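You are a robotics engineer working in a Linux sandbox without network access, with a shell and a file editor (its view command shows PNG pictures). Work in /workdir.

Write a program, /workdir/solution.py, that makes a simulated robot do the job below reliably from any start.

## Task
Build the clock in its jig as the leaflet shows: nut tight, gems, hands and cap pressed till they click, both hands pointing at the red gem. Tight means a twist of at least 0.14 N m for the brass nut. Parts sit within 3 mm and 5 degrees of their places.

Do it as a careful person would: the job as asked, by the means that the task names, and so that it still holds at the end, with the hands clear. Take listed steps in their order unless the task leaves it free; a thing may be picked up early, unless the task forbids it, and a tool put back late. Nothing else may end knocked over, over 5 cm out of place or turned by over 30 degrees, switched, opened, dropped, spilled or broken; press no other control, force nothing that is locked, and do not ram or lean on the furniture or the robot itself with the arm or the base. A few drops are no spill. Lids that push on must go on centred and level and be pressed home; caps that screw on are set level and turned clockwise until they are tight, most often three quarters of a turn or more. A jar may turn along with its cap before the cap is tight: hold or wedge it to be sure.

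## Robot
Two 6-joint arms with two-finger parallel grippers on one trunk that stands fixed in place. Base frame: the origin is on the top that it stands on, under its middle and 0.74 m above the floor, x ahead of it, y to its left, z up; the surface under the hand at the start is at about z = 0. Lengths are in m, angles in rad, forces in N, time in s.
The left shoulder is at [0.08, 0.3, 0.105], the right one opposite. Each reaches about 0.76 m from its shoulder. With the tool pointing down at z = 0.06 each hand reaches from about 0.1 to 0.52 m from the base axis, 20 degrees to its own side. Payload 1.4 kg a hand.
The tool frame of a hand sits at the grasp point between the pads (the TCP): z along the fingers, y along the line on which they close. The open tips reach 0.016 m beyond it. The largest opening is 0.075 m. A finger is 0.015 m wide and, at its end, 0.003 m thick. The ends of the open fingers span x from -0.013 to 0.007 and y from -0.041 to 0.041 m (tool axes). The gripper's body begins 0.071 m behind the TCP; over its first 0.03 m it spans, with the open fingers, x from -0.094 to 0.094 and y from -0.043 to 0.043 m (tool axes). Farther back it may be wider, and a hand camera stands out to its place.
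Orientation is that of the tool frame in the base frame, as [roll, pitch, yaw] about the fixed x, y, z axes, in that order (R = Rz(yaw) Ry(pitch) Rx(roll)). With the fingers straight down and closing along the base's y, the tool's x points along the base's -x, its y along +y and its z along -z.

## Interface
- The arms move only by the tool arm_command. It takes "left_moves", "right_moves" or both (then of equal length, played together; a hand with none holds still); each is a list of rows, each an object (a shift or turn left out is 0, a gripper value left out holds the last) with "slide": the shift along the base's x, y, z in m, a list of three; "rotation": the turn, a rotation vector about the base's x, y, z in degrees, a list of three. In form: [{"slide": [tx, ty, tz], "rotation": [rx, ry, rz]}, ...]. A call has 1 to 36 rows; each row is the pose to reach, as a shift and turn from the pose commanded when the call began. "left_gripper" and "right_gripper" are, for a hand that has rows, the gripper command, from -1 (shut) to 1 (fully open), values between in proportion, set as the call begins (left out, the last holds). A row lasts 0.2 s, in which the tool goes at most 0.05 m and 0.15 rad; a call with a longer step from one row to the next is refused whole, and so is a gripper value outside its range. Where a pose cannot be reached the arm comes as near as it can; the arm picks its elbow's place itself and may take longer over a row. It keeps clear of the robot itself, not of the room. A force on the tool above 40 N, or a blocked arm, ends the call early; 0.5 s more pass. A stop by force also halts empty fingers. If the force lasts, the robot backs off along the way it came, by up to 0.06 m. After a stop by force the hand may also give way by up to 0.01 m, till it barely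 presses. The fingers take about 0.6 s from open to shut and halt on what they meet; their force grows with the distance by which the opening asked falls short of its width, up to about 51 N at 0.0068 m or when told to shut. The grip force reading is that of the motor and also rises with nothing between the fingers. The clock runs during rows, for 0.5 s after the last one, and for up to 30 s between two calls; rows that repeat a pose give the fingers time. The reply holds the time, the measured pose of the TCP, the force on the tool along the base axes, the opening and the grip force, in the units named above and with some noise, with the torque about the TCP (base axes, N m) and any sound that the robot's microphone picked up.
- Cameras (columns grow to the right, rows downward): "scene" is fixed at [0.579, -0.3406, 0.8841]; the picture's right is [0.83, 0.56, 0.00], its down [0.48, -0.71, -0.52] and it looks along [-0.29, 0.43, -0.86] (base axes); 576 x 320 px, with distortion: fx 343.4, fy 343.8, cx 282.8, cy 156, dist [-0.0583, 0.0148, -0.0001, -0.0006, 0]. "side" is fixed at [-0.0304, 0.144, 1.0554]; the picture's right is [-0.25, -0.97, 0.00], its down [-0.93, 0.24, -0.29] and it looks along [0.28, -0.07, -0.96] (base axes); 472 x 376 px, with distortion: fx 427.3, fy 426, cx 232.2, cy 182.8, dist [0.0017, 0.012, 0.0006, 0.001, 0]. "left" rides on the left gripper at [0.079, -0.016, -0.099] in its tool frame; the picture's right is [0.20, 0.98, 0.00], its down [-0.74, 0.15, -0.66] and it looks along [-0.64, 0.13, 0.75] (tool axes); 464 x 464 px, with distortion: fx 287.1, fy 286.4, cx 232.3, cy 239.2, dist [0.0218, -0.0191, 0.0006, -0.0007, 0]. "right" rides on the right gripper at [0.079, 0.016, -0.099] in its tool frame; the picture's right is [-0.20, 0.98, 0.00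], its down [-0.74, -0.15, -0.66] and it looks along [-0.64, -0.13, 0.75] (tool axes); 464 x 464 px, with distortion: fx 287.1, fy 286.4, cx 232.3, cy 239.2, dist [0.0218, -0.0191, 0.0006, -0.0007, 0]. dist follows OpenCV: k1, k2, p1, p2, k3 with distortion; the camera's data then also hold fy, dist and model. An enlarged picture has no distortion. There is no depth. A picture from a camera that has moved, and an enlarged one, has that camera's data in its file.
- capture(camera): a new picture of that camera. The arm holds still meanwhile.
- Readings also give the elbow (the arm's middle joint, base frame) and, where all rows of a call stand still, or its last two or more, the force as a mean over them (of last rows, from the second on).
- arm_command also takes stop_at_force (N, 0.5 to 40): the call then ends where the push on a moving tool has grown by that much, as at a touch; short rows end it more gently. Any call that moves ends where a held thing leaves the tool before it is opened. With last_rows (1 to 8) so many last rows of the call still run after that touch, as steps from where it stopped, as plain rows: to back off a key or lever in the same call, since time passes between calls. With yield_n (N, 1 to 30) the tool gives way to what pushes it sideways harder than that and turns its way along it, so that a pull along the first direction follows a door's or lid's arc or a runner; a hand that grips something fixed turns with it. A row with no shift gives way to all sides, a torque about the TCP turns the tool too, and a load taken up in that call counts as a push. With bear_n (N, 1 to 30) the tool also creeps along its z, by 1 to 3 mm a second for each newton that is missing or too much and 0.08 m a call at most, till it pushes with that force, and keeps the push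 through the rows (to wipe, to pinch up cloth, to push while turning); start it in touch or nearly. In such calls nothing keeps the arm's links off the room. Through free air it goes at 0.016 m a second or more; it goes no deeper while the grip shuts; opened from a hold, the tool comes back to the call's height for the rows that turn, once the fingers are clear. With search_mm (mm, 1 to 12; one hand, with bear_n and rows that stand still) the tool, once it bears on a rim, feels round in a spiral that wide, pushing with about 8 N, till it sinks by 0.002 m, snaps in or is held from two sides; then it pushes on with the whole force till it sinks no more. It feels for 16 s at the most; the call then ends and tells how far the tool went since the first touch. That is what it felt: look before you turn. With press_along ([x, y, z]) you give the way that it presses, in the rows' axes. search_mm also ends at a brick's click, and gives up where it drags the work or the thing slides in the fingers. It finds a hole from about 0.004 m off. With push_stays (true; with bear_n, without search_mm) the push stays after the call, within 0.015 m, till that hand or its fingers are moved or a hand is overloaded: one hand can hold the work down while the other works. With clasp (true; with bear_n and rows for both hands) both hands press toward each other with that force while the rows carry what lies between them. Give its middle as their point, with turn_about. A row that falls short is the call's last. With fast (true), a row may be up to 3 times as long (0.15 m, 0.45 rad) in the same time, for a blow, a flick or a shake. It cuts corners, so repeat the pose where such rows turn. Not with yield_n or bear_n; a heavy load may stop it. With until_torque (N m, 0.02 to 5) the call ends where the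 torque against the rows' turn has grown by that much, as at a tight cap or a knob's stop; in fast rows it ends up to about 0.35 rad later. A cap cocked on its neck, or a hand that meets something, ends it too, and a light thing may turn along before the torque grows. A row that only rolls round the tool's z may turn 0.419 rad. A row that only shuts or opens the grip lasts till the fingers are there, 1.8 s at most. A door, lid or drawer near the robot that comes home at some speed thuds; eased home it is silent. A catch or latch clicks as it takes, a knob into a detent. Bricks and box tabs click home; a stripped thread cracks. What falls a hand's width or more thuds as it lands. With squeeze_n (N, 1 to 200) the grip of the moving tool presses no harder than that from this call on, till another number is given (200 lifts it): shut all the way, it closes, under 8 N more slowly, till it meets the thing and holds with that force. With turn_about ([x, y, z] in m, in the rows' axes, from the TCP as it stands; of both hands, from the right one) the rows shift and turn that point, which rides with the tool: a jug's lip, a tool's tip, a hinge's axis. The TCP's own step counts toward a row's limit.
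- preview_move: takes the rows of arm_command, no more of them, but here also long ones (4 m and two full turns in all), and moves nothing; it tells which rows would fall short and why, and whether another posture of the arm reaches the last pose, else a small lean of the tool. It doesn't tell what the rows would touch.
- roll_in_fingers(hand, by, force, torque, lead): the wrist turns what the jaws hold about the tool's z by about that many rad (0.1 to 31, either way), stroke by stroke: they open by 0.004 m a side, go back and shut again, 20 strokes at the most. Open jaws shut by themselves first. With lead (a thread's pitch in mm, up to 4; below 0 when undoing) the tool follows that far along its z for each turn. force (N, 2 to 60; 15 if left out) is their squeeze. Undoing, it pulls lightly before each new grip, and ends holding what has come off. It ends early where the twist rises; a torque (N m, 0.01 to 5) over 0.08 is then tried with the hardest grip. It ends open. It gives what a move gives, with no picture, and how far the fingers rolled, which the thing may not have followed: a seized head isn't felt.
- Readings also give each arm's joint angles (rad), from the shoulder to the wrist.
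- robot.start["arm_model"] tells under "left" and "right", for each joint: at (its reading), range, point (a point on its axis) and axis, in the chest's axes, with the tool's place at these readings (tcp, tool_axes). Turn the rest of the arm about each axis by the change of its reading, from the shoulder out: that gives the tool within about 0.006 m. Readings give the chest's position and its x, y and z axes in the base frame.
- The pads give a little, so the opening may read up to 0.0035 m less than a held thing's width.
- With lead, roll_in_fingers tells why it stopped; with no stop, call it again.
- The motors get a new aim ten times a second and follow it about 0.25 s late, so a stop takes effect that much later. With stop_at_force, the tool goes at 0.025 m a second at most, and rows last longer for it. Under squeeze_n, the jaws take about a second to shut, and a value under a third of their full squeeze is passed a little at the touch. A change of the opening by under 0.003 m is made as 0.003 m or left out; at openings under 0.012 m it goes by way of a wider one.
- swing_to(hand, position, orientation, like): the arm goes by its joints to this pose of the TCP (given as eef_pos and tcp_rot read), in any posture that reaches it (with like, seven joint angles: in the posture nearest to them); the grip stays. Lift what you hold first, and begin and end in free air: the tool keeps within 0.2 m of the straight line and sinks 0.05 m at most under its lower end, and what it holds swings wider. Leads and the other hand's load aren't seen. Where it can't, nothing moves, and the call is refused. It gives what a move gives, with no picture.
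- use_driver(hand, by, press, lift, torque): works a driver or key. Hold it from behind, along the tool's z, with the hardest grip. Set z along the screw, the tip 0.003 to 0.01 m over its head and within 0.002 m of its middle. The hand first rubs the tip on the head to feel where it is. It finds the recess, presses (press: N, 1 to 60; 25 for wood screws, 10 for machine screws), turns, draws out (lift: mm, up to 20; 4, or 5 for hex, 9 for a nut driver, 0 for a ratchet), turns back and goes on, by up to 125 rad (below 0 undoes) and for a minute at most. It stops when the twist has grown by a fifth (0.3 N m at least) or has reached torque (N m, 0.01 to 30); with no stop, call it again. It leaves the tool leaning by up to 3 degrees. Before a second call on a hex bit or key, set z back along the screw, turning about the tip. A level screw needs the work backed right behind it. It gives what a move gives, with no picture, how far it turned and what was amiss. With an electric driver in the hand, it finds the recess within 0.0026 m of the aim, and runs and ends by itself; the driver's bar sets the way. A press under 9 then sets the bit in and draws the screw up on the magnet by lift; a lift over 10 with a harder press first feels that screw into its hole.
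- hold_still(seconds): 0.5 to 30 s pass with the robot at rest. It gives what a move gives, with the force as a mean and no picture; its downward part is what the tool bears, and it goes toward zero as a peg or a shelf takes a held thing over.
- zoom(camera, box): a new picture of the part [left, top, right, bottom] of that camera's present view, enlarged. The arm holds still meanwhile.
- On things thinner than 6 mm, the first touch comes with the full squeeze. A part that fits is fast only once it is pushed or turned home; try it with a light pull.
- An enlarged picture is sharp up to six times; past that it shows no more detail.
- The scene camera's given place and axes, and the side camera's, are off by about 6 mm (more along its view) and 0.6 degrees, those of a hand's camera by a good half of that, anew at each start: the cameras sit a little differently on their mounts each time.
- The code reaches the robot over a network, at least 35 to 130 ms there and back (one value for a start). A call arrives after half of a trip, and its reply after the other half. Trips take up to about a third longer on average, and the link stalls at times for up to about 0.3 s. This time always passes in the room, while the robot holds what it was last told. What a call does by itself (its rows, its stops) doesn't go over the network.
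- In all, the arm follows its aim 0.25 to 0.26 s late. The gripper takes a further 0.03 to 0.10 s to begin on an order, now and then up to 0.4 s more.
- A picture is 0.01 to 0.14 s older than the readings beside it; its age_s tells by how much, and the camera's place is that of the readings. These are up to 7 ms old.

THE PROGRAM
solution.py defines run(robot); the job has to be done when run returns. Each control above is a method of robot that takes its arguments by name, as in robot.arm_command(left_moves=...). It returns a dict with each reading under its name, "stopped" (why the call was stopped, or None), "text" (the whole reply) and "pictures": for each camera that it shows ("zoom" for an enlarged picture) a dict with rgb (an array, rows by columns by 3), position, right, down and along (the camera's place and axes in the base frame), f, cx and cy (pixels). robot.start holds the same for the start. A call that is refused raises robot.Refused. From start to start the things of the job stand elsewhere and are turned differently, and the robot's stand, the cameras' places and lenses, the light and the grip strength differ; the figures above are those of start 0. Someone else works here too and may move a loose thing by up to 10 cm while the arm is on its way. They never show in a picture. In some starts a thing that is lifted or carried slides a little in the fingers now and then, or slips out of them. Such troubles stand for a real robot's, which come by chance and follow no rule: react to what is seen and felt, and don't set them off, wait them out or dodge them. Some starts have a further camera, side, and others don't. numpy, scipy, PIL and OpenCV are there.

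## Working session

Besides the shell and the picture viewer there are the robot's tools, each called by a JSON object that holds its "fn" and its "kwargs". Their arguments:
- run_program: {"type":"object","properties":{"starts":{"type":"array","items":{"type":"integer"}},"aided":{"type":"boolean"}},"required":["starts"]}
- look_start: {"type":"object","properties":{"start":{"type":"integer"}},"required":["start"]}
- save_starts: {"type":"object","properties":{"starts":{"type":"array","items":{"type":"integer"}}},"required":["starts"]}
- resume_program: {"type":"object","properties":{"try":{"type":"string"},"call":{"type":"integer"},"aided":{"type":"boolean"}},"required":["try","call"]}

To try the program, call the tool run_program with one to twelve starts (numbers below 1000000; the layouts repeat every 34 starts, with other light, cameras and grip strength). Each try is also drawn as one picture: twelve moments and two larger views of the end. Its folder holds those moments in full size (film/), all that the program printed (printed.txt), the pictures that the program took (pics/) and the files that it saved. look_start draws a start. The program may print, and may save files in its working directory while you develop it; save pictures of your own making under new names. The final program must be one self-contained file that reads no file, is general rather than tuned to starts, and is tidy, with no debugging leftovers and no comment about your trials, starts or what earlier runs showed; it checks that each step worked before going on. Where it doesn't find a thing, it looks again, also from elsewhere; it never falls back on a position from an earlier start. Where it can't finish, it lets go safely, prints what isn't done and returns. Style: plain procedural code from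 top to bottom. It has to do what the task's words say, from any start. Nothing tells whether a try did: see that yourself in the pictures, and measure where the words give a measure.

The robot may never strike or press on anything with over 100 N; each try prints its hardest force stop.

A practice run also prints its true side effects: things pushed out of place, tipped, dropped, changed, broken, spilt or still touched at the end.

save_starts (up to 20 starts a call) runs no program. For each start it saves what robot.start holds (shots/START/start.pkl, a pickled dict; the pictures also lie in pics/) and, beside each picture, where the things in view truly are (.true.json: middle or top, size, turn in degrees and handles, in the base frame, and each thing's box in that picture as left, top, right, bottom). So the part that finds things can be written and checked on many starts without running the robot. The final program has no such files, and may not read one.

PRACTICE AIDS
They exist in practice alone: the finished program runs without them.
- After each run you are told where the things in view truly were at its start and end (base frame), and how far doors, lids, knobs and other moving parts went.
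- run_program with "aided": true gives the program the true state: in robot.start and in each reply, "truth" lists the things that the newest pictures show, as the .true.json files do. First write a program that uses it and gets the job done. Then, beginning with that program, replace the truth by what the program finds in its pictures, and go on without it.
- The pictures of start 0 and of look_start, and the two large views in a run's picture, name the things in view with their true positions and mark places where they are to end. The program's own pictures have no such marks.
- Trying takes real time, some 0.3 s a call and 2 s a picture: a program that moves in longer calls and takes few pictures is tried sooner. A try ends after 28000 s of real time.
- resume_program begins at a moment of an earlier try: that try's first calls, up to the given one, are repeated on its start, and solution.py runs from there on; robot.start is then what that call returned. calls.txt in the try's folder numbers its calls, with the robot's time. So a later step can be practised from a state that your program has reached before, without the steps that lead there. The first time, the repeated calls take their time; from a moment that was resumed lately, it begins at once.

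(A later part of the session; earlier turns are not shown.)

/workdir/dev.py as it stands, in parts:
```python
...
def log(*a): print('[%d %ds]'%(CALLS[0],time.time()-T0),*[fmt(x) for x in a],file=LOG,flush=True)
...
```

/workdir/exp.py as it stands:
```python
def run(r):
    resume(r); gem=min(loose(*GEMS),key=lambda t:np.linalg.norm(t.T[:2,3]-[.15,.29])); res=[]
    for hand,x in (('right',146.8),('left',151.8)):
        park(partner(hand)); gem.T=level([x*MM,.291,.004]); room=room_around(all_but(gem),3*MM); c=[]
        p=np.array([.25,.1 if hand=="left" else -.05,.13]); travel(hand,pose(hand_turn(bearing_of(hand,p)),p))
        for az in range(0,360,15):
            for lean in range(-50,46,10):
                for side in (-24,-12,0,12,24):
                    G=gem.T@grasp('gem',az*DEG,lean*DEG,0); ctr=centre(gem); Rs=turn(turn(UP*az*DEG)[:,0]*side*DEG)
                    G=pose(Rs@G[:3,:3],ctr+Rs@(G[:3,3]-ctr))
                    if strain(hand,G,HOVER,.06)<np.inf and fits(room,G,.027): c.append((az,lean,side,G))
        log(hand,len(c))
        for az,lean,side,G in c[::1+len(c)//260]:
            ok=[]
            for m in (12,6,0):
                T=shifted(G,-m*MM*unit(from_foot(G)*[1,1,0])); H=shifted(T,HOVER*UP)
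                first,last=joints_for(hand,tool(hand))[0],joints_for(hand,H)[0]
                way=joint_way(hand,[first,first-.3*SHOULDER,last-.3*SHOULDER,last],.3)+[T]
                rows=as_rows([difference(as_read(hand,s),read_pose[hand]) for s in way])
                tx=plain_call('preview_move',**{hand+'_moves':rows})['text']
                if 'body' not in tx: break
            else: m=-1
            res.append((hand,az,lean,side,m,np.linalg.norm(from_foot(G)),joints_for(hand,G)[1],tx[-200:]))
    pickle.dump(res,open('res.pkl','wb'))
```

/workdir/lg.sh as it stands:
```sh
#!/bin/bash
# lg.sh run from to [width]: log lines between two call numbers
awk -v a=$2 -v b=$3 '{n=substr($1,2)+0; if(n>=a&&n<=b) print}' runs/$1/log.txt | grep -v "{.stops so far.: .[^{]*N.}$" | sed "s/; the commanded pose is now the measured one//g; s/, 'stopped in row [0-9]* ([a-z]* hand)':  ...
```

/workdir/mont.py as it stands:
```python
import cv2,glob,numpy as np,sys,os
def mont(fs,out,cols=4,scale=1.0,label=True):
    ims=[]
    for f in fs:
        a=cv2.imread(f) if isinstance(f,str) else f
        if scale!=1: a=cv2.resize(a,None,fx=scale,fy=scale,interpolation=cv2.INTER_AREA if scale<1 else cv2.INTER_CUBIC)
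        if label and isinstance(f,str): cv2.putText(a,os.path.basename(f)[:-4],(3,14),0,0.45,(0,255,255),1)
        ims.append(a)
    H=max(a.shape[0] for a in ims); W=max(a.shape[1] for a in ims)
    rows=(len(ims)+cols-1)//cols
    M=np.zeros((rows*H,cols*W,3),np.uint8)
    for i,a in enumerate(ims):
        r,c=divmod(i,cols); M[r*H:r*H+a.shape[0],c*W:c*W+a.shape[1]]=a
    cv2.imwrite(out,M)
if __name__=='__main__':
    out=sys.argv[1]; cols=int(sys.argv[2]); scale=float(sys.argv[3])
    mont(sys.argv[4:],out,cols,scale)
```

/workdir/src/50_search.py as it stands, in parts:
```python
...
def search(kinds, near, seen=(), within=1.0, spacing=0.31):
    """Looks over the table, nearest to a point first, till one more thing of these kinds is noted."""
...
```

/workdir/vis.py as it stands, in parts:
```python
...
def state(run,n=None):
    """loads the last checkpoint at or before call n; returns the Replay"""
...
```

```bash
cd /workdir && cat dev.py; cat src/75_dial.py src/80_nut.py
```

```text
import pickle, time, base64, zlib, traceback
LOG=open('log.txt','w'); REC=open('rec.pkl','wb'); CALLS=[0]; T0=time.time(); T1=[]
def fmt(x):
    if isinstance(x,np.ndarray): return np.round(x,1).tolist() if x.ndim==1 else where(x)
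    return round(float(x),2) if isinstance(x,(float,np.floating)) else x
def where(T): return '(%.1f %.1f %.1f y%.1f t%.1f)'%(*T[:3,3]/MM,yaw_of(T)/DEG,tilt_of(T)/DEG)
def log(*a): print('[%d %ds]'%(CALLS[0],time.time()-T0),*[fmt(x) for x in a],file=LOG,flush=True)
def dm(d): return 'r%s s%s'%(np.round(d[:3]/DEG,1).tolist(),np.round(d[3:]/MM,1).tolist())
def slim(r): return {**r,'pictures':{k:{**p,'rgb':None} for k,p in r.get('pictures',{}).items()}}
plain_call=call
def call(control,**a):
    if CALLS[0]==0 and REC.tell()==0: pickle.dump(robot.start,REC)
    CALLS[0]+=1
    if not T1: T1.append(time.time())
    if time.time()-T1[0]>globals().get('LIMIT',5400): log('TIMEOUT'); raise SystemError('out of real time')
    try: r=plain_call(control,**a)
    except Trouble as e:
        pickle.dump((control,a,str(e)),REC); REC.flush(); log('REFUSED',e); raise
    pickle.dump((control,a,slim(r)),REC); REC.flush()
    extra={k:v for k,v in r.items() if 'cx and cy' not in k and not k.startswith(HANDS+('chest',)) and k not in('text','clock','pictures','truth','arm_model','taken','stops so far') and v is not None}
    for k in r:
        if 'out of reach' in k: extra[k[:20]]=str(r[k])[-70:]
    if extra: log('  >',control,{k:v for k,v in a.items() if 'moves' not in k},extra)
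    return r
STATE=('things','fixes','arm_error','mount_error','mount_given','table_colour','opening','lenses','reading','read_pose','trim','holding','fallen','depth_errors','failed_picks','false_sightings','NAME')
NAME={}
def checkpoint(name):
    log('CHECKPOINT',name); NAME['n']=name if name!='resumed' else NAME.get('n'); pickle.dump({k:globals()[k] for k in STATE},open('state_%d.pkl'%CALLS[0],'wb'))
def resume(r):
    global robot
    robot=r; log('start keys',[k for k in r.start if not k.startswith(HANDS)],r.start.get('clock'))
    st=pickle.loads(zlib.decompress(base64.b64decode(BLOB)))
    key=min(st,key=lambda k:abs(k-r.start.get('clock',k))); s=st[key]
    for k,v in s.items(): globals()[k]=v
    take_readings(r.start); checkpoint('resumed')
def go_on(r):
    resume(r); todo=list(JOB); the('base').fixed=True
    for t in things:
        if t.fixed and t.kind in todo: todo.remove(t.kind)
    try:
        if NAME.get('n')=='nut on': tighten_nut(); checkpoint('nut')
        while todo and todo[0] not in globals().get('UNTIL',()):
            if todo[0] not in globals().get('SKIP',()): do(todo[0]); checkpoint(todo[0])
            todo.pop(0)
    except Trouble as e: log('STOPPED',e); print('stopped',e)
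    clear_hands(); print('not done',todo)
plain_run=run
def run(r):
    try: plain_run(r)
    except Exception as e:
        log('CRASH',traceback.format_exc()); print('CRASH',repr(e)[:200],NAME)


# ---------------------------------------------------------------- the dial: pinched at its rim by the left hand, watched by the right

RIM_GAP, RIM_BITE, RIM_CLEAR = 0.022, 0.011, -0.014


def rim_grasp(angle, slant, pitch, bite=RIM_BITE):
    """A pose of the tool in the dial's frame: at this angle round the rim, slanted from the radius and pitched down, camera up."""
    R = turn(UP * (angle + slant + np.pi)) @ turn([0, pitch, 0]) @ np.array([[0.0, 0, 1], [-1, 0, 0], [0, -1, 0]])
    return pose(R, turn(UP * angle) @ [DIAL_RADIUS - bite, 0, 2 * MM] - 0.014 * R[:, 2])


def ways_to_pinch(D, slant, angles, pitches, gap, heights, lift):
    """For the dial at D: the costs, angles and pitches of the grasps that can be reached, left, and lifted."""
    ways = []
    for angle in np.array(angles) * DEG:
        for pitch in np.array(pitches) * DEG:
            poses = [D @ rim_grasp(angle, slant, pitch, bite) for bite in (RIM_BITE, RIM_CLEAR)]
            room = min(joints_for("left", shifted(T, height * UP))[1] for T in poses for height in (0, lift))
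            if room > 0.04 and all(clearance(heights, placed(T, gripper_points(gap)[1])) > 2 * MM for T in poses):
                ways.append((4 * max(0.22 - room, 0) + pitch, angle, pitch))
    return ways


def plan_dial(dial, seat):
    """How to pinch the dial where it lies and at its seat, so that little is left to turn."""
    heights, plans = height_map([thing for thing in things if thing is not dial], 4 * MM), []
    for slant in np.arange(-20, 71, 10) * DEG:
        picks = ways_to_pinch(dial.T, slant, range(0, 360, 5), (16, 20, 24), RIM_GAP, heights, 0.06)
        sets = ways_to_pinch(shifted(seat, 4 * MM * UP), slant, range(60, 300, 5), (6, 8, 10, 13), 0.012, heights, 0.06)
        plans += [(pick[0] + 2 * put[0] + 0.15 * abs(slant) + 0.3 * abs(wrap(pick[1] - put[1])) + 0.3 * abs(np.sin(2 * put[1])), slant, pick[1:], put[1:])
                  for pick in picks for put in sets]
    if not plans:
        raise Trouble("the dial lies where it cannot be gripped")
    return min(plans)[1:]


def watch(kind, T, reach, turns=(-6, -3, 0, 3, 6)):
    """Where the right camera shows the base or the dial, which is about at T."""
    view, slack = close_up("right", T[:3, 3], 0.135), [4 * DEG] * 3 + [0.01] * 3
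    starts = [T @ level((0, 0, 0), a * DEG) for a in turns]
    ranked = match(view, SHAPES[kind], starts, grid([reach, reach, 0], reach / 4) @ view.T[:3, :3].T, reach / 4)
    found = max((fit([view], SHAPES[kind], start, slack, 4 * MM) for start in (T, ranked[0][1], ranked[1][1])), key=lambda found: found.quality)
    righted = twelve_o_clock(view, found.T) if kind == "dial" else None
    if righted is not None:
        found = fit([view], SHAPES[kind], righted, slack, 2 * MM)
    log("watch", kind, found.quality, found.T, dm(difference(found.T, T)), righted is not None)
    if found.quality < 0.25:
        raise Trouble(f"the {kind} is not where it should be")
    return found.T


def post_watcher(seat):
    """Sets the right camera to watch the seat."""
    T = viewpoint("right", seat[:3, 3], room_around(things + [Record(kind="dial", T=shifted(seat, 0.1 * UP))]), 0.33)
    if T is None:
        raise Trouble("there is no place from which to watch the jig")
    park("left")
    travel("right", T)


def pinch_dial(seat):
    """Takes the dial up. Returns how it is held, with the grasps in which it was taken and is to be laid on the seat."""
    set_gap("left", RIM_GAP)
    for _ in range(3):
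        dial = the("dial")
        slant, (angle, pitch), (last_angle, last_pitch) = plan_dial(dial, seat)
        log("dial plan", slant / DEG, angle / DEG, pitch / DEG, last_angle / DEG, last_pitch / DEG)
        before = rim_grasp(angle, slant, pitch, RIM_CLEAR)
        travel("left", shifted(dial.T @ before, 0.05 * UP))
        try:
            check_host("left", dial, 0.28)
        except Trouble:
            look_for(dial, 1.0)
            post_watcher(seat)
            continue
        follow("left", [dial.T @ before], 0.012)
        settle("left", dial.T @ before, 1.5 * MM, 2 * MM)
        check_host("left", dial)
        settle("left", dial.T @ rim_grasp(angle, slant, pitch), 1.2 * MM, 1.5 * MM)
        set_gap("left", 0.0, 12)
        follow("left", [shifted(dial.T @ rim_grasp(angle, slant, pitch), 0.07 * UP)], 0.008)
        set_gap("left", 0.0)
        log("dial gap", gap_of("left") / MM)
        if gap_of("left") > 0.7 * MM:
            note("pedestal", flat_at(dial.T, 0))
            return Record(hand="left", thing=dial, inside=inverse(rim_grasp(angle, slant, 0)),
                          first=(dial.T, angle, slant, pitch), last=(seat, last_angle, slant, last_pitch))
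        set_gap("left", RIM_GAP)
    raise Trouble("the dial could not be gripped")


def dial_over(held, place, height):
    """The pose of the tool that holds the dial's middle this high over the place."""
    R = (place[0] @ rim_grasp(*place[1:]))[:3, :3]
    return pose(R, place[0][:3, 3] + height * UP - R @ held.inside[:3, 3])


def release_dial(held, place):
    """Lets the dial down on its far edge, opens, follows its near edge down and draws away."""
    follow("left", [dial_over(held, place, 0.010)], 0.004)
    held.thing.T = level(place[0][:3, 3], yaw_of(tool("left") @ held.inside))
    set_gap("left", 0.010)
    under, clear = (shifted(place[0] @ rim_grasp(*place[1:], bite), 4 * MM * UP) for bite in (RIM_BITE, RIM_CLEAR))
    follow("left", [under], 0.005)
    follow("left", [clear, shifted(clear, 0.06 * UP)], 0.008)


def lay_dial(seat, correction):
    """Lowers the dial over the movement's thread, turned as it comes. Where that fails it goes back to where it lay."""
    held = pinch_dial(seat)
    try:
        travel("left", dial_over(held, held.last, 0.055), held)
        for height in (0.045, 0.042, 0.028, 0.018):
            held.thing.T = correction @ watch("dial", inverse(correction) @ tool("left") @ held.inside, 0.012)
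            held.inside = inverse(tool("left")) @ held.thing.T
            log("dial off", placed(inverse(seat), held.thing.T[:3, 3]) / MM, tilt_of(held.thing.T) / DEG)
            settle("left", dial_over(held, held.last, height), 0.8 * MM, 2 * MM)
    except Trouble:
        follow("left", [dial_over(held, held.last, 0.06)], 0.008)
        travel("left", dial_over(held, held.first, 0.07), held)
        settle("left", dial_over(held, held.first, 0.035), 2 * MM, 2 * MM)
        release_dial(held, held.first)
        raise
    release_dial(held, held.last)


def turn_dial(seat, correction):
    """Strokes the dial's rim with the shut fingers till the peg drops into its hole."""
    dial, ended = the("dial"), None

    def at_rim(angle, radius, height=-4 * MM):
        return seat @ level((0, 0, 0), angle) @ pose(hand_turn(-np.pi / 2), [radius, 0, height + 0.016])

    set_gap("left", 0.0)
    for _ in range(12):
        dial.T = correction @ watch("dial", inverse(correction) @ flat_at(dial.T, seat[2, 3] + 2 * MM), 0.008, range(-15, 15, 3))
        lies = inverse(seat) @ dial.T
        log("dial lies", lies)
        if np.linalg.norm(lies[:3, 3]) > 9 * MM:
            raise Trouble("the dial is not on the movement's thread")
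        if abs(yaw_of(lies)) < 3.5 * DEG and tilt_of(lies) + lies[2, 3] / PEG_RADIUS < 3.3 * DEG:
            rise("left", 0.04)
            dial.T, dial.fixed = seat.copy(), True
            return
        sweep = -np.sign(yaw_of(lies)) * min(1.1 * abs(yaw_of(lies)) + 6 * DEG, 56 * DEG)
        arc = np.pi / 2 + sweep * np.linspace(-0.5, 0.5, 4 + int(abs(sweep) / (4 * DEG)))
        if ended is None:
            travel("left", at_rim(arc[0], 0.112, 0.03))
        else:
            follow("left", [at_rim(a, 0.112) for a in np.linspace(ended, arc[0], 4)])
        settle("left", at_rim(arc[0], 0.110), 2 * MM, 1.5 * MM)
        follow("left", [at_rim(a, 0.104) for a in [arc[0]] * 5 + list(arc)], bear_n=3, press_along=[0, -1, 0])
        log("stroked", inverse(seat) @ tool("left"), reading["left_contact_force"])
        ended = arc[-1]
        follow("left", [at_rim(ended, 0.112)], 0.006)
        dial.T = dial.T @ level((0, 0, 0), np.sign(sweep) * min(0.9 * abs(sweep), abs(yaw_of(lies))))
    raise Trouble("the dial does not drop onto its peg")


def fit_dial():
    seat = the("base").T @ level(BASE_TOP * UP)
    post_watcher(seat)
    correction = the("base").T @ inverse(watch("base", the("base").T, 0.012))
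    for _ in range(3):
        try:
            if np.linalg.norm((the("dial").T - seat)[:3, 3]) > 9 * MM:
                lay_dial(seat, correction)
                checkpoint("dial on")
            return turn_dial(seat, correction)
        except Trouble as trouble:
            print(f"dial: {trouble}")
            log("TROUBLE", "dial", trouble)
            rise("left", 0.03)
    raise Trouble("the dial could not be set in")


# ---------------------------------------------------------------- the nut

NUT_GAP, SNUG, TIGHT = 0.036, 0.1, 0.22


def over_nut(angle, height=0.0):
    axis = placed(the("dial").T, [0, 0, 0.0245 + height])
    return pose(hand_turn(bearing_of("left", axis) + angle * DEG), axis)


def nut_stroke(snug):
    """Turns the nut on by one stroke of the wrist. Returns the degrees turned, and whether the twist stopped it."""
    def present_angle():
        return wrap(yaw_of(inverse(over_nut(0)) @ tool("left"))) / -DEG

    first, last, pace = (80, -40, 5) if snug else (105, -105, 7)
    follow("left", [over_nut(a) for a in np.linspace(present_angle(), first, 2 + int(abs(first - present_angle()) / 20))], fast=True)
    settle("left", over_nut(first), 1.5 * MM, 2 * MM)
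    set_gap("left", 0.0, 200 if snug else 20)
    if not -4 * MM < gap_of("left") - width_of("nut") < 2 * MM:
        raise Trouble("the nut is not between the fingers")
    reply = follow("left", [over_nut(a) for a in np.arange(first - pace, last - 1, -pace)], until_torque=TIGHT if snug else SNUG)
    turned = first - present_angle()
    log("nut turned", turned, reply["stopped"], reading["left_contact_force"], reading["left_wrist_torque"])
    set_gap("left", NUT_GAP)
    return turned, "torque" in str(reply["stopped"])


def tighten_nut():
    """Runs the nut down stroke by stroke, and once it is snug turns it on with the hardest grip till it is tight."""
    total, snug, in_place = 0.0, False, False
    set_gap("left", NUT_GAP)
    for _ in range(22):
        try:
            if not in_place:
                reach_for("left", over_nut(0, 0.035))
                check_host("left", the("dial"))
                settle("left", over_nut(0, 0.022), 1.5 * MM, 4 * MM)
                follow("left", [over_nut(0)], 0.008)
            turned, stopped = nut_stroke(snug)
        except Trouble as trouble:
            print(f"nut: {trouble}")
            log("TROUBLE", "nut", trouble)
            set_gap("left", NUT_GAP)
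            rise("left", 0.035)
            in_place = False
            continue
        total, in_place = total + turned, True
        if snug and stopped and total > 4 * 360:
            rise("left", 0.04)
            return
        snug = stopped
    raise Trouble("the nut does not get tight")
```

```bash
cd /workdir && python3 - <<'E'
import glob,re,numpy as np
for f in sorted(glob.glob('runs/03[1-5]_*/log.txt')):
    L=open(f).read().split('\n')
    for i,l in enumerate(L):
        m=re.search(r'\] plan (.*?) \((\S+) (\S+) (\S+) y\S+ (\S+)\) (left|right) \((\S+) (\S+) (\S+) (y\S+) .*lean (\S+) direct (\S+) rough (\S+)',l)
        if m:
            x,y=float(m[2]),float(m[3]); d=np.hypot(x-60,abs(y)-300)
            if d<150:
                nxt=[k for k in L[i+1:i+14] if re.search('TROUBLE|gap [a-z]|\] plan|out of rea',k)]
                print(f[5:-8],m[1],round(x),round(y),m[5],'d%d'%d,m[6],'lean',m[11],m[12][0],m[13][0],'->',re.sub(r'^\[.*?\] +','',nxt[0])[:40]+('|'+nxt[0][-60:] if 'out of' in nxt[0] else '') if nxt else '')
E
```

```text
033_start14 movement 118 189 t0.3 d125 left lean 0.0 T F -> gap movement 7 6.7
033_start15 blue gem 172 243 t31.1 d125 left lean -55.0 F F -> gap blue gem 7 15.3
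033_start17 green gem 181 245 t30.7 d132 left lean 0.0 F T -> gap green gem 7 16.3
033_start30 pink gem 110 200 t0.1 d111 left lean -10.0 T F -> > arm_command {} {'left hand out of rea'|uld meet the robot's body; short by 0.004 m and 0.035 rad)"}
034_start13 movement 115 163 t0.6 d147 left lean 0.0 T F -> gap movement 7 7.0
034_start14 movement 120 190 t1.1 d125 left lean 0.0 T F -> gap movement 7 6.5
035_start44 pink gem 197 302 t0.2 d137 left lean 0.0 T F -> gap pink gem 7 15.2
035_start47 movement 115 161 t0.2 d149 left lean 0.0 T F -> gap movement 7 6.9
035_start49 blue gem 176 239 t30.9 d130 left lean -55.0 F F -> 
035_start49 blue gem 172 240 t30.7 d127 left lean -55.0 F F -> 
035_start49 pink gem 153 290 t0.2 d93 left lean -35.0 F F -> > arm_command {} {'stops so far': '1, th|uld meet the robot's body; short by 0.006 m and 0.087 rad)"}
035_start49 pink gem 153 290 t0.2 d93 left lean -35.0 F F -> > arm_command {} {'stops so far': '1, th|ould meet the robot's body; short by 0.005 m and 0.07 rad)"}
035_start49 pink gem 153 290 t0.2 d93 left lean -35.0 F T -> plan pink gem (151.8 291.1 4.0 y1.1 t2.3
035_start49 pink gem 152 291 t2.3 d92 right lean 35.0 F F -> > arm_command {} {'stops so far': '1, th|ould meet the robot's body; short by 0.005 m and 0.07 rad)"}
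035_start49 pink gem 152 291 t2.3 d92 right lean 35.0 F F -> plan pink gem (146.8 290.7 4.0 y0.5 t1.3
035_start49 pink gem 147 291 t1.3 d87 left lean -15.0 T F -> > arm_command {} {'stops so far': '1, th|uld meet the robot's body; short by 0.005 m and 0.052 rad)"}<stdin>:9: SyntaxWarning: invalid escape sequence '\]'
```

```bash
cd /workdir && ./lg.sh 035_start49 1280 1700 200 | grep -v "preview_move" | cut -c1-190 | head -30; python3 - <<'E'
from vis import *
R=state('035_start49',1151)
for i,c in enumerate(R.calls):
    if i>1275 and c[0]=='preview_move' and isinstance(c[2],dict):
        print(i+1,list(c[1])[0][:5],c[2]['text'][-110:].replace('\n',' '))
E
```

```text
[1362 3346s] plan pink gem (151.8 291.1 4.0 y1.1 t2.3) right (152.8 284.0 23.0 y-87.6 t143.4) lean 35.0 direct False rough False 2.35 gap 31.0
[1367 3362s] inspect right pink gem (146.8 290.7 4.6 y0.5 t1.3) q 0.68 s 0.93 moved [-5.1,-0.4,0.6] sunk -0.59
[1368 3363s] things 24
[1369 3367s] plan pink gem (146.8 290.7 4.0 y0.5 t1.3) left (147.1 288.1 23.3 y96.8 t163.7) lean -15.0 direct True rough False 1.1 gap 31.0
[1373 3383s]   > arm_command {} {'stops so far': '1,the hardest at 43 N','left hand out of rea': ": the arm would meet the robot's body; short by 0.005 m and 0.052 rad)"}
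[1373 3383s] TROUBLE pink gem the left hand does not get to its aim
[1405 3401s] search ['pink gem','gem'] [160.0,288.8,0.0] 1 [('pink gem','(149.5 289.2 4.0 y0.3 t0.1)')]
[1448 3422s] search ['pink gem','gem'] [160.0,288.8,0.0] 1 []
[1448 3422s] search ['pink gem','gem'] [120.0,328.8,0.0] 0 []
[1450 3427s] search ['pink gem','gem'] [240.0,288.8,0.0] 1 []
[1452 3432s] search ['pink gem','gem'] [160.0,288.8,0.0] 1 []
[1454 3436s] search ['pink gem','gem'] [200.0,208.8,0.0] 1 []
[1456 3439s] search ['pink gem','gem'] [320.0,248.8,45.0] 1 []
[1458 3444s] search ['pink gem','gem'] [160.0,368.8,0.0] 1 []
[1458 3444s] search ['pink gem','gem'] [120.0,328.8,0.0] 0 []
[1460 3449s] search ['pink gem','gem'] [240.0,128.8,12.0] 1 []
[1460 3449s] search ['pink gem','gem'] [80.0,368.8,5.0] 0 []
[1462 3453s] search ['pink gem','gem'] [200.0,448.8,0.0] 1 []
[1464 3457s] search ['pink gem','gem'] [400.0,288.8,45.0] 1 []
[1464 3457s] search ['pink gem','gem'] [40.0,248.8,5.0] 0 []
[1466 3460s] search ['pink gem','gem'] [80.0,408.8,0.0] 1 []
[1466 3460s] search ['pink gem','gem'] [40.0,208.8,5.0] 0 []
[1468 3465s] search ['pink gem','gem'] [280.0,88.8,12.0] 1 []
[1468 3465s] search ['pink gem','gem'] [40.0,368.8,5.0] 0 []
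[1470 3470s] search ['pink gem','gem'] [240.0,488.8,0.0] 1 []
[1472 3477s]   > arm_command {} {'the left forearm leant on something,up to 16 N': '','stops so far': '1,the hardest at 43 N','left hand out of rea': ": the arm would meet the robot's body; 
[1473 3477s] search ['pink gem','gem'] [40.0,168.8,0.0] 1 []
[1474 3482s]   > arm_command {} {'the left forearm leant on something,up to 14 N': '','stops so far': '1,the hardest at 43 N'}
[1475 3483s] search ['pink gem','gem'] [360.0,88.8,0.0] 1 []
[1477 3486s] search ['pink gem','gem'] [160.0,48.8,0.0] 1 []
1277 right eaches the last pose from here; it does with the tool turned by [0.175, 0.157, 0.105] rad about the base axes)
1281 left_ ches the last pose from here; it does with the tool turned by [-0.105, 0.244, -0.017] rad about the base axes)
1282 left_ eaches the last pose from here; it does with the tool turned by [0.175, 0.192, 0.052] rad about the base axes)
1283 left_ aches the last pose from here; it does with the tool turned by [-0.052, 0.506, 0.157] rad about the base axes)
1284 left_ aches the last pose from here; it does with the tool turned by [-0.017, 0.227, 0.122] rad about the base axes)
1285 left_ eaches the last pose from here; it does with the tool turned by [-0.017, 0.227, 0.14] rad about the base axes)
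1286 left_ aches the last pose from here; it does with the tool turned by [-0.244, 0.105, 0.017] rad about the base axes)
1287 left_ aches the last pose from here; it does with the tool turned by [-0.244, 0.105, 0.017] rad about the base axes)
1288 left_ ches the last pose from here; it does with the tool turned by [-0.227, -0.087, 0.087] rad about the base axes)
1289 left_ aches the last pose from here; it does with the tool turned by [-0.157, 0.192, -0.07] rad about the base axes)
1290 left_ m would meet the robot's body; short by 0.02 m and 0.07 rad; another posture of the arm reaches the last pose)
1291 left_ aches the last pose from here; it does with the tool turned by [-0.262, 0.035, 0.017] rad about the base axes)
1292 left_ ches the last pose from here; it does with the tool turned by [-0.157, 0.192, -0.052] rad about the base axes)
1293 left_ aches the last pose from here; it does with the tool turned by [-0.017, 0.209, 0.157] rad about the base axes)
1294 left_ eaches the last pose from here; it does with the tool turned by [0.087, 0.419, 0.314] rad about the base axes)
1295 left_ aches the last pose from here; it does with the tool turned by [-0.262, 0.035, 0.017] rad about the base axes)
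1296 left_ e reaches the last pose from here; it does with the tool turned by [0.0, 0.227, 0.14] rad about the base axes)
1297 left_ reaches the last pose from here; it does with the tool turned by [0.175, 0.175, 0.07] rad about the base axes)
1298 left_  reaches the last pose from here; it does with the tool turned by [0.0, 0.209, 0.157] rad about the base axes)
1299 left_ reaches the last pose from here; it does with the tool turned by [-0.262, 0.052, 0.0] rad about the base axes)
1300 left_ reaches the last pose from here; it does with the tool turned by [-0.262, 0.052, 0.0] rad about the base axes)
1301 left_ eaches the last pose from here; it does with the tool turned by [-0.14, 0.209, -0.07] rad about the base axes)
1302 left_ would meet the robot's body; short by 0.038 m and 0.105 rad; another posture of the arm reaches the last pose)
1303 left_ aches the last pose from here; it does with the tool turned by [-0.192, 0.14, -0.105] rad about the base axes)
1304 left_ aches the last pose from here; it does with the tool turned by [-0.192, 0.489, 0.017] rad about the base axes)
1305 left_ aches the last pose from here; it does with the tool turned by [-0.401, 0.332, 0.035] rad about the base axes)
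1306 left_ aches the last pose from here; it does with the tool turned by [-0.052, 0.524, 0.017] rad about the base axes)
1307 left_ aches the last pose from here; it does with the tool turned by [-0.192, 0.489, 0.017] rad about the base axes)
1308 left_ eaches the last pose from here; it does with the tool turned by [-0.192, 0.489, 0.07] rad about the base axes)
1309 left_ aches the last pose from here; it does with the tool turned by [-0.314, 0.419, 0.017] rad about the base axes)
1310 left_ aches the last pose from here; it does with the tool turned by [-0.471, 0.209, 0.035] rad about the base axes)
1311 left_ eaches the last pose from here; it does with the tool turned by [-0.052, 0.524, 0.07] rad about the base axes)
1312 left_  reaches the last pose from here; it does with the tool turned by [0.087, 0.524, 0.0] rad about the base axes)
1313 left_ aches the last pose from here; it does with the tool turned by [-0.401, 0.332, 0.035] rad about the base axes)
1314 left_ ches the last pose from here; it does with the tool turned by [-0.314, 0.419, -0.017] rad about the base axes)
1315 left_ eaches the last pose from here; it does with the tool turned by [0.105, 0.244, 0.035] rad about the base axes)
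1316 left_ eaches the last pose from here; it does with the tool turned by [0.087, 0.506, 0.052] rad about the base axes)
1317 left_ ches the last pose from here; it does with the tool turned by [-0.105, 0.244, -0.017] rad about the base axes)
1318 left_ aches the last pose from here; it does with the tool turned by [-0.052, 0.506, 0.105] rad about the base axes)
1319 left_ aches the last pose from here; it does with the tool turned by [-0.314, 0.419, 0.052] rad about the base axes)
1320 left_ eaches the last pose from here; it does with the tool turned by [0.07, 0.524, -0.035] rad about the base axes)
1321 left_ aches the last pose from here; it does with the tool turned by [-0.087, 0.227, 0.087] rad about the base axes)
1322 left_ ches the last pose from here; it does with the tool turned by [-0.419, 0.314, -0.035] rad about the base axes)
1323 left_ eaches the last pose from here; it does with the tool turned by [0.087, 0.506, 0.105] rad about the base axes)
1324 left_ aches the last pose from here; it does with the tool turned by [-0.052, 0.506, 0.157] rad about the base axes)
1325 left_ aches the last pose from here; it does with the tool turned by [-0.087, 0.227, 0.105] rad about the base axes)
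1326 left_ eaches the last pose from here; it does with the tool turned by [0.087, 0.506, 0.087] rad about the base axes)
1327 left_ reaches the last pose from here; it does with the tool turned by [0.087, 0.489, 0.14] rad about the base axes)
1328 left_ eaches the last pose from here; it does with the tool turned by [0.07, 0.506, -0.087] rad about the base axes)
1329 left_ eaches the last pose from here; it does with the tool turned by [0.175, 0.192, 0.052] rad about the base axes)
1330 left_ aches the last pose from here; it does with the tool turned by [-0.052, 0.506, 0.087] rad about the base axes)
1331 left_ aches the last pose from here; it does with the tool turned by [-0.087, 0.209, 0.122] rad about the base axes)
1332 left_ eaches the last pose from here; it does with the tool turned by [0.087, 0.471, 0.192] rad about the base axes)
1333 left_ aches the last pose from here; it does with the tool turned by [-0.017, 0.227, 0.122] rad about the base axes)
1334 left_ reaches the last pose from here; it does with the tool turned by [0.087, 0.506, 0.14] rad about the base axes)
1335 left_ reaches the last pose from here; it does with the tool turned by [0.07, 0.506, -0.14] rad about the base axes)
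1336 left_ eaches the last pose from here; it does with the tool turned by [0.087, 0.454, 0.227] rad about the base axes)
1337 left_ reaches the last pose from here; it does with the tool turned by [-0.07, 0.209, 0.14] rad about the base axes)
1338 left_ eaches the last pose from here; it does with the tool turned by [-0.017, 0.227, 0.14] rad about the base axes)
1339 left_ aches the last pose from here; it does with the tool turned by [-0.07, 0.506, -0.122] rad about the base axes)
1340 left_ eaches the last pose from here; it does with the tool turned by [0.087, 0.436, 0.279] rad about the base axes)
1341 left_ eaches the last pose from here; it does with the tool turned by [0.087, 0.489, 0.175] rad about the base axes)
1342 left_ aches the last pose from here; it does with the tool turned by [0.052, 0.489, -0.175] rad about the base axes)
1343 left_ eaches the last pose from here; it does with the tool turned by [0.087, 0.471, 0.227] rad about the base axes)
1344 left_ aches the last pose from here; it does with the tool turned by [0.052, 0.471, -0.227] rad about the base axes)
1345 left_ aches the last pose from here; it does with the tool turned by [-0.07, 0.454, -0.262] rad about the base axes)
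1346 left_ ches the last pose from here; it does with the tool turned by [-0.314, 0.419, -0.052] rad about the base axes)
1347 left_ aches the last pose from here; it does with the tool turned by [-0.244, 0.105, 0.017] rad about the base axes)
1348 left_ aches the last pose from here; it does with the tool turned by [-0.524, 0.087, 0.035] rad about the base axes)
1349 left_ aches the last pose from here; it does with the tool turned by [-0.244, 0.105, 0.017] rad about the base axes)
1350 left_ ches the last pose from here; it does with the tool turned by [-0.157, 0.192, -0.052] rad about the base axes)
1351 left_ ches the last pose from here; it does with the tool turned by [-0.227, -0.087, 0.087] rad about the base axes)
1352 left_ aches the last pose from here; it does with the tool turned by [-0.157, 0.192, -0.07] rad about the base axes)
1353 left_ m would meet the robot's body; short by 0.02 m and 0.07 rad; another posture of the arm reaches the last pose)
1354 left_ aches the last pose from here; it does with the tool turned by [-0.262, 0.035, 0.017] rad about the base axes)
1355 left_ ches the last pose from here; it does with the tool turned by [-0.419, 0.279, -0.157] rad about the base axes)
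1356 left_ aches the last pose from here; it does with the tool turned by [-0.419, 0.297, -0.14] rad about the base axes)
1357 left_ aches the last pose from here; it does with the tool turned by [-0.122, 0.175, 0.157] rad about the base axes)
1358 left_ eaches the last pose from here; it does with the tool turned by [-0.07, 0.192, 0.157] rad about the base axes)
1359 left_ aches the last pose from here; it does with the tool turned by [-0.017, 0.209, 0.157] rad about the base axes)
1360 left_ eaches the last pose from here; it does with the tool turned by [0.087, 0.419, 0.314] rad about the base axes)
1361 right eaches the last pose from here; it does with the tool turned by [0.349, 0.314, 0.209] rad about the base axes)
1362 left_ every row is in reach
1369 left_ rm would meet the other arm; short by 0.044 m and 0.209 rad; no clear posture reaches the last pose from here)
1375 left_ aches the last pose from here; it does with the tool turned by [-0.087, 0.489, 0.157] rad about the base axes)
1376 left_ reaches the last pose from here; it does with the tool turned by [0.157, 0.209, 0.07] rad about the base axes)
1377 left_ aches the last pose from here; it does with the tool turned by [-0.035, 0.227, 0.122] rad about the base axes)
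1378 left_ eaches the last pose from here; it does with the tool turned by [-0.035, 0.209, 0.14] rad about the base axes)
1379 left_ eaches the last pose from here; it does with the tool turned by [0.052, 0.436, 0.279] rad about the base axes)
1380 left_ eaches the last pose from here; it does with the tool turned by [0.052, 0.454, 0.244] rad about the base axes)
1381 left_ ches the last pose from here; it does with the tool turned by [-0.122, 0.227, -0.052] rad about the base axes)
1382 left_ aches the last pose from here; it does with the tool turned by [-0.244, 0.087, 0.017] rad about the base axes)
1383 left_ aches the last pose from here; it does with the tool turned by [-0.244, 0.087, 0.017] rad about the base axes)
1384 left_ ches the last pose from here; it does with the tool turned by [-0.227, -0.087, 0.105] rad about the base axes)
1385 left_ aches the last pose from here; it does with the tool turned by [-0.262, 0.017, 0.017] rad about the base axes)
1386 left_ aches the last pose from here; it does with the tool turned by [-0.175, 0.175, -0.07] rad about the base axes)
1387 left_ aches the last pose from here; it does with the tool turned by [-0.035, 0.209, 0.157] rad about the base axes)
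1388 left_ eaches the last pose from here; it does with the tool turned by [0.017, 0.209, 0.157] rad about the base axes)
1389 left_ would meet the robot's body; short by 0.003 m and 0.052 rad; another posture of the arm reaches the last pose)
1390 left_ aches the last pose from here; it does with the tool turned by [-0.262, 0.017, 0.017] rad about the base axes)
1391 left_ aches the last pose from here; it does with the tool turned by [-0.157, 0.489, 0.105] rad about the base axes)
1392 left_ reaches the last pose from here; it does with the tool turned by [0.175, 0.175, 0.07] rad about the base axes)
1393 left_ eaches the last pose from here; it does with the tool turned by [-0.017, 0.227, 0.14] rad about the base axes)
1394 left_ aches the last pose from here; it does with the tool turned by [-0.017, 0.489, 0.192] rad about the base axes)
1395 left_ aches the last pose from here; it does with the tool turned by [-0.017, 0.209, 0.157] rad about the base axes)
< truncated lines 136-410 >
...bout the base axes)
1991 left_ reaches the last pose from here; it does with the tool turned by [-0.262, 0.052, 0.0] rad about the base axes)
1992 left_ aches the last pose from here; it does with the tool turned by [-0.192, 0.14, -0.087] rad about the base axes)
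1993 left_ aches the last pose from here; it does with the tool turned by [-0.017, 0.209, 0.157] rad about the base axes)
1994 left_ eaches the last pose from here; it does with the tool turned by [0.087, 0.419, 0.314] rad about the base axes)
1995 left_ eaches the last pose from here; it does with the tool turned by [-0.07, 0.192, 0.157] rad about the base axes)
1996 left_ would meet the robot's body; short by 0.012 m and 0.262 rad; another posture of the arm reaches the last pose)
1997 left_ aches the last pose from here; it does with the tool turned by [-0.192, 0.14, -0.105] rad about the base axes)
1998 left_ would meet the robot's body; short by 0.013 m and 0.314 rad; another posture of the arm reaches the last pose)
1999 left_ aches the last pose from here; it does with the tool turned by [-0.157, 0.506, 0.052] rad about the base axes)
2000 left_ ches the last pose from here; it does with the tool turned by [-0.087, 0.244, -0.017] rad about the base axes)
2001 left_ eaches the last pose from here; it does with the tool turned by [0.122, 0.227, 0.035] rad about the base axes)
2002 left_ reaches the last pose from here; it does with the tool turned by [-0.227, 0.122, 0.0] rad about the base axes)
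2003 left_ eaches the last pose from here; it does with the tool turned by [0.122, 0.227, 0.052] rad about the base axes)
2004 left_ eaches the last pose from here; it does with the tool turned by [0.175, 0.175, 0.052] rad about the base axes)
2005 left_  reaches the last pose from here; it does with the tool turned by [0.0, 0.227, 0.122] rad about the base axes)
2006 left_ eaches the last pose from here; it does with the tool turned by [-0.017, 0.506, 0.14] rad about the base axes)
2007 left_ reaches the last pose from here; it does with the tool turned by [-0.07, 0.209, 0.14] rad about the base axes)
2008 left_ e reaches the last pose from here; it does with the tool turned by [0.0, 0.227, 0.14] rad about the base axes)
2009 left_  reaches the last pose from here; it does with the tool turned by [0.0, 0.209, 0.157] rad about the base axes)
2010 left_ eaches the last pose from here; it does with the tool turned by [0.105, 0.419, 0.314] rad about the base axes)
2011 left_ aches the last pose from here; it does with the tool turned by [-0.052, 0.209, 0.157] rad about the base axes)
2012 left_ aches the last pose from here; it does with the tool turned by [-0.14, 0.209, -0.052] rad about the base axes)
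2013 left_ reaches the last pose from here; it does with the tool turned by [-0.262, 0.052, 0.0] rad about the base axes)
2014 left_ reaches the last pose from here; it does with the tool turned by [-0.262, 0.052, 0.0] rad about the base axes)
2015 left_ eaches the last pose from here; it does with the tool turned by [-0.07, 0.227, 0.122] rad about the base axes)
2016 left_ ches the last pose from here; it does with the tool turned by [-0.209, -0.122, 0.105] rad about the base axes)
2017 left_ would meet the robot's body; short by 0.012 m and 0.262 rad; another posture of the arm reaches the last pose)
2018 left_ eaches the last pose from here; it does with the tool turned by [-0.262, -0.017, 0.0] rad about the base axes)
2019 left_ eaches the last pose from here; it does with the tool turned by [-0.262, -0.017, 0.0] rad about the base axes)
2020 left_ eaches the last pose from here; it does with the tool turned by [0.105, 0.436, 0.262] rad about the base axes)
2109 left_ reaches the last pose from here; it does with the tool turned by [-0.035, 0.262, 0.0] rad about the base axes)
2110 left_ eaches the last pose from here; it does with the tool turned by [0.087, 0.244, 0.017] rad about the base axes)
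2111 left_ aches the last pose from here; it does with the tool turned by [-0.087, 0.506, 0.087] rad about the base axes)
2112 left_ eaches the last pose from here; it does with the tool turned by [0.157, 0.209, 0.035] rad about the base axes)
2113 left_ aches the last pose from here; it does with the tool turned by [-0.035, 0.244, 0.087] rad about the base axes)
2114 left_ aches the last pose from here; it does with the tool turned by [-0.035, 0.227, 0.122] rad about the base axes)
2115 left_ eaches the last pose from here; it does with the tool turned by [0.052, 0.471, 0.227] rad about the base axes)
2116 left_ eaches the last pose from here; it does with the tool turned by [-0.035, 0.227, 0.14] rad about the base axes)
2117 left_ ches the last pose from here; it does with the tool turned by [-0.105, 0.227, -0.035] rad about the base axes)
2118 left_ reaches the last pose from here; it does with the tool turned by [0.017, 0.227, 0.14] rad about the base axes)
2119 left_ reaches the last pose from here; it does with the tool turned by [-0.244, 0.087, 0.0] rad about the base axes)
2120 left_ reaches the last pose from here; it does with the tool turned by [-0.244, 0.087, 0.0] rad about the base axes)
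2121 left_ aches the last pose from here; it does with the tool turned by [-0.175, 0.192, -0.07] rad about the base axes)
2122 left_ would meet the robot's body; short by 0.016 m and 0.384 rad; another posture of the arm reaches the last pose)
2123 left_ reaches the last pose from here; it does with the tool turned by [-0.262, 0.017, 0.0] rad about the base axes)
2124 left_ would meet the robot's body; short by 0.015 m and 0.384 rad; another posture of the arm reaches the last pose)
2125 left_ reaches the last pose from here; it does with the tool turned by [-0.262, 0.017, 0.0] rad about the base axes)
2126 left_ aches the last pose from here; it does with the tool turned by [-0.035, 0.209, 0.157] rad about the base axes)
2127 left_ eaches the last pose from here; it does with the tool turned by [0.017, 0.209, 0.157] rad about the base axes)
2128 left_ would meet the robot's body; short by 0.015 m and 0.367 rad; another posture of the arm reaches the last pose)
2129 left_ would meet the robot's body; short by 0.014 m and 0.297 rad; another posture of the arm reaches the last pose)
2130 left_ aches the last pose from here; it does with the tool turned by [-0.157, 0.506, 0.052] rad about the base axes)
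2131 left_ aches the last pose from here; it does with the tool turned by [-0.07, 0.244, -0.017] rad about the base axes)
2132 left_ eaches the last pose from here; it does with the tool turned by [0.122, 0.227, 0.035] rad about the base axes)
2133 left_ reaches the last pose from here; it does with the tool turned by [-0.227, 0.122, 0.0] rad about the base axes)
2134 left_ reaches the last pose from here; it does with the tool turned by [-0.07, 0.244, 0.07] rad about the base axes)
2135 left_  reaches the last pose from here; it does with the tool turned by [0.0, 0.244, 0.087] rad about the base axes)
2136 left_  reaches the last pose from here; it does with the tool turned by [0.0, 0.244, 0.105] rad about the base axes)
2137 left_ eaches the last pose from here; it does with the tool turned by [-0.017, 0.506, 0.14] rad about the base axes)
2138 left_ reaches the last pose from here; it does with the tool turned by [-0.07, 0.209, 0.14] rad about the base axes)
2139 left_ e reaches the last pose from here; it does with the tool turned by [0.0, 0.227, 0.14] rad about the base axes)
2140 left_ aches the last pose from here; it does with the tool turned by [-0.052, 0.209, 0.157] rad about the base axes)
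2141 left_ eaches the last pose from here; it does with the tool turned by [-0.07, 0.227, 0.087] rad about the base axes)
2142 left_  reaches the last pose from here; it does with the tool turned by [0.0, 0.209, 0.157] rad about the base axes)
2143 left_ eaches the last pose from here; it does with the tool turned by [0.105, 0.419, 0.297] rad about the base axes)
2144 left_ eaches the last pose from here; it does with the tool turned by [-0.07, 0.227, 0.122] rad about the base axes)
2145 left_ aches the last pose from here; it does with the tool turned by [-0.14, 0.209, -0.052] rad about the base axes)
2146 left_ reaches the last pose from here; it does with the tool turned by [-0.262, 0.052, 0.0] rad about the base axes)
2147 left_ reaches the last pose from here; it does with the tool turned by [-0.262, 0.052, 0.0] rad about the base axes)
2148 left_ would meet the robot's body; short by 0.013 m and 0.297 rad; another posture of the arm reaches the last pose)
2149 left_ would meet the robot's body; short by 0.012 m and 0.279 rad; another posture of the arm reaches the last pose)
2150 left_ eaches the last pose from here; it does with the tool turned by [-0.262, -0.017, 0.0] rad about the base axes)
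2151 left_ eaches the last pose from here; it does with the tool turned by [-0.262, -0.017, 0.0] rad about the base axes)
2152 left_ eaches the last pose from here; it does with the tool turned by [0.105, 0.436, 0.262] rad about the base axes)
2155 left_ aches the last pose from here; it does with the tool turned by [-0.192, 0.489, 0.052] rad about the base axes)
2156 left_ ches the last pose from here; it does with the tool turned by [-0.087, 0.244, -0.017] rad about the base axes)
2157 left_ eaches the last pose from here; it does with the tool turned by [0.105, 0.244, 0.035] rad about the base axes)
2158 left_ eaches the last pose from here; it does with the tool turned by [-0.052, 0.506, 0.14] rad about the base axes)
2159 left_ eaches the last pose from here; it does with the tool turned by [0.175, 0.192, 0.052] rad about the base axes)
2160 left_ aches the last pose from here; it does with the tool turned by [-0.052, 0.506, 0.087] rad about the base axes)
2161 left_ aches the last pose from here; it does with the tool turned by [-0.017, 0.227, 0.122] rad about the base axes)
2162 left_ ches the last pose from here; it does with the tool turned by [-0.105, 0.244, -0.035] rad about the base axes)
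2163 left_ eaches the last pose from here; it does with the tool turned by [-0.017, 0.227, 0.14] rad about the base axes)
2164 left_ reaches the last pose from here; it does with the tool turned by [0.07, 0.454, 0.262] rad about the base axes)
2165 left_ reaches the last pose from here; it does with the tool turned by [-0.244, 0.105, 0.0] rad about the base axes)
2166 left_ reaches the last pose from here; it does with the tool turned by [-0.244, 0.105, 0.0] rad about the base axes)
2167 left_ aches the last pose from here; it does with the tool turned by [-0.157, 0.192, -0.07] rad about the base axes)
2168 left_ would meet the robot's body; short by 0.015 m and 0.349 rad; another posture of the arm reaches the last pose)
2169 left_ reaches the last pose from here; it does with the tool turned by [-0.262, 0.035, 0.0] rad about the base axes)
2170 left_ ches the last pose from here; it does with the tool turned by [-0.157, 0.209, -0.052] rad about the base axes)
2171 left_ would meet the robot's body; short by 0.015 m and 0.332 rad; another posture of the arm reaches the last pose)
2172 left_ reaches the last pose from here; it does with the tool turned by [-0.262, 0.035, 0.0] rad about the base axes)
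2173 left_ aches the last pose from here; it does with the tool turned by [-0.017, 0.209, 0.157] rad about the base axes)
2174 left_ eaches the last pose from here; it does with the tool turned by [0.035, 0.209, 0.157] rad about the base axes)
2175 left_ would meet the robot's body; short by 0.014 m and 0.332 rad; another posture of the arm reaches the last pose)
2176 left_ would meet the robot's body; short by 0.013 m and 0.279 rad; another posture of the arm reaches the last pose)
2177 left_ ches the last pose from here; it does with the tool turned by [-0.209, 0.122, -0.105] rad about the base axes)
2178 left_ aches the last pose from here; it does with the tool turned by [-0.157, 0.506, 0.052] rad about the base axes)
2179 left_ ches the last pose from here; it does with the tool turned by [-0.087, 0.244, -0.017] rad about the base axes)
2180 left_ eaches the last pose from here; it does with the tool turned by [0.122, 0.227, 0.035] rad about the base axes)
2181 left_ reaches the last pose from here; it does with the tool turned by [-0.227, 0.122, 0.0] rad about the base axes)
2182 left_ reaches the last pose from here; it does with the tool turned by [-0.07, 0.244, 0.07] rad about the base axes)
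2183 left_ eaches the last pose from here; it does with the tool turned by [-0.07, 0.227, 0.087] rad about the base axes)
2184 left_ eaches the last pose from here; it does with the tool turned by [0.175, 0.175, 0.052] rad about the base axes)
2185 left_  reaches the last pose from here; it does with the tool turned by [0.0, 0.244, 0.105] rad about the base axes)
2186 left_ eaches the last pose from here; it does with the tool turned by [-0.017, 0.506, 0.14] rad about the base axes)
2187 left_ reaches the last pose from here; it does with the tool turned by [-0.07, 0.209, 0.14] rad about the base axes)
2188 left_ e reaches the last pose from here; it does with the tool turned by [0.0, 0.227, 0.14] rad about the base axes)
2189 left_ aches the last pose from here; it does with the tool turned by [-0.052, 0.209, 0.157] rad about the base axes)
2190 left_  reaches the last pose from here; it does with the tool turned by [0.0, 0.209, 0.157] rad about the base axes)
2191 left_ eaches the last pose from here; it does with the tool turned by [-0.07, 0.227, 0.122] rad about the base axes)
2192 left_ eaches the last pose from here; it does with the tool turned by [0.105, 0.419, 0.297] rad about the base axes)
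2193 left_ aches the last pose from here; it does with the tool turned by [-0.14, 0.209, -0.052] rad about the base axes)
2194 left_ reaches the last pose from here; it does with the tool turned by [-0.262, 0.052, 0.0] rad about the base axes)
2195 left_ reaches the last pose from here; it does with the tool turned by [-0.262, 0.052, 0.0] rad about the base axes)
2196 left_ would meet the robot's body; short by 0.013 m and 0.279 rad; another posture of the arm reaches the last pose)
2197 left_ would meet the robot's body; short by 0.012 m and 0.262 rad; another posture of the arm reaches the last pose)
2198 left_ eaches the last pose from here; it does with the tool turned by [-0.262, -0.017, 0.0] rad about the base axes)
2199 left_ eaches the last pose from here; it does with the tool turned by [-0.262, -0.017, 0.0] rad about the base axes)
2200 left_ eaches the last pose from here; it does with the tool turned by [0.105, 0.436, 0.262] rad about the base axes)
2201 left_ would meet the robot's body; short by 0.012 m and 0.297 rad; another posture of the arm reaches the last pose)
2202 left_ aches the last pose from here; it does with the tool turned by [-0.192, 0.157, -0.07] rad about the base axes)
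```

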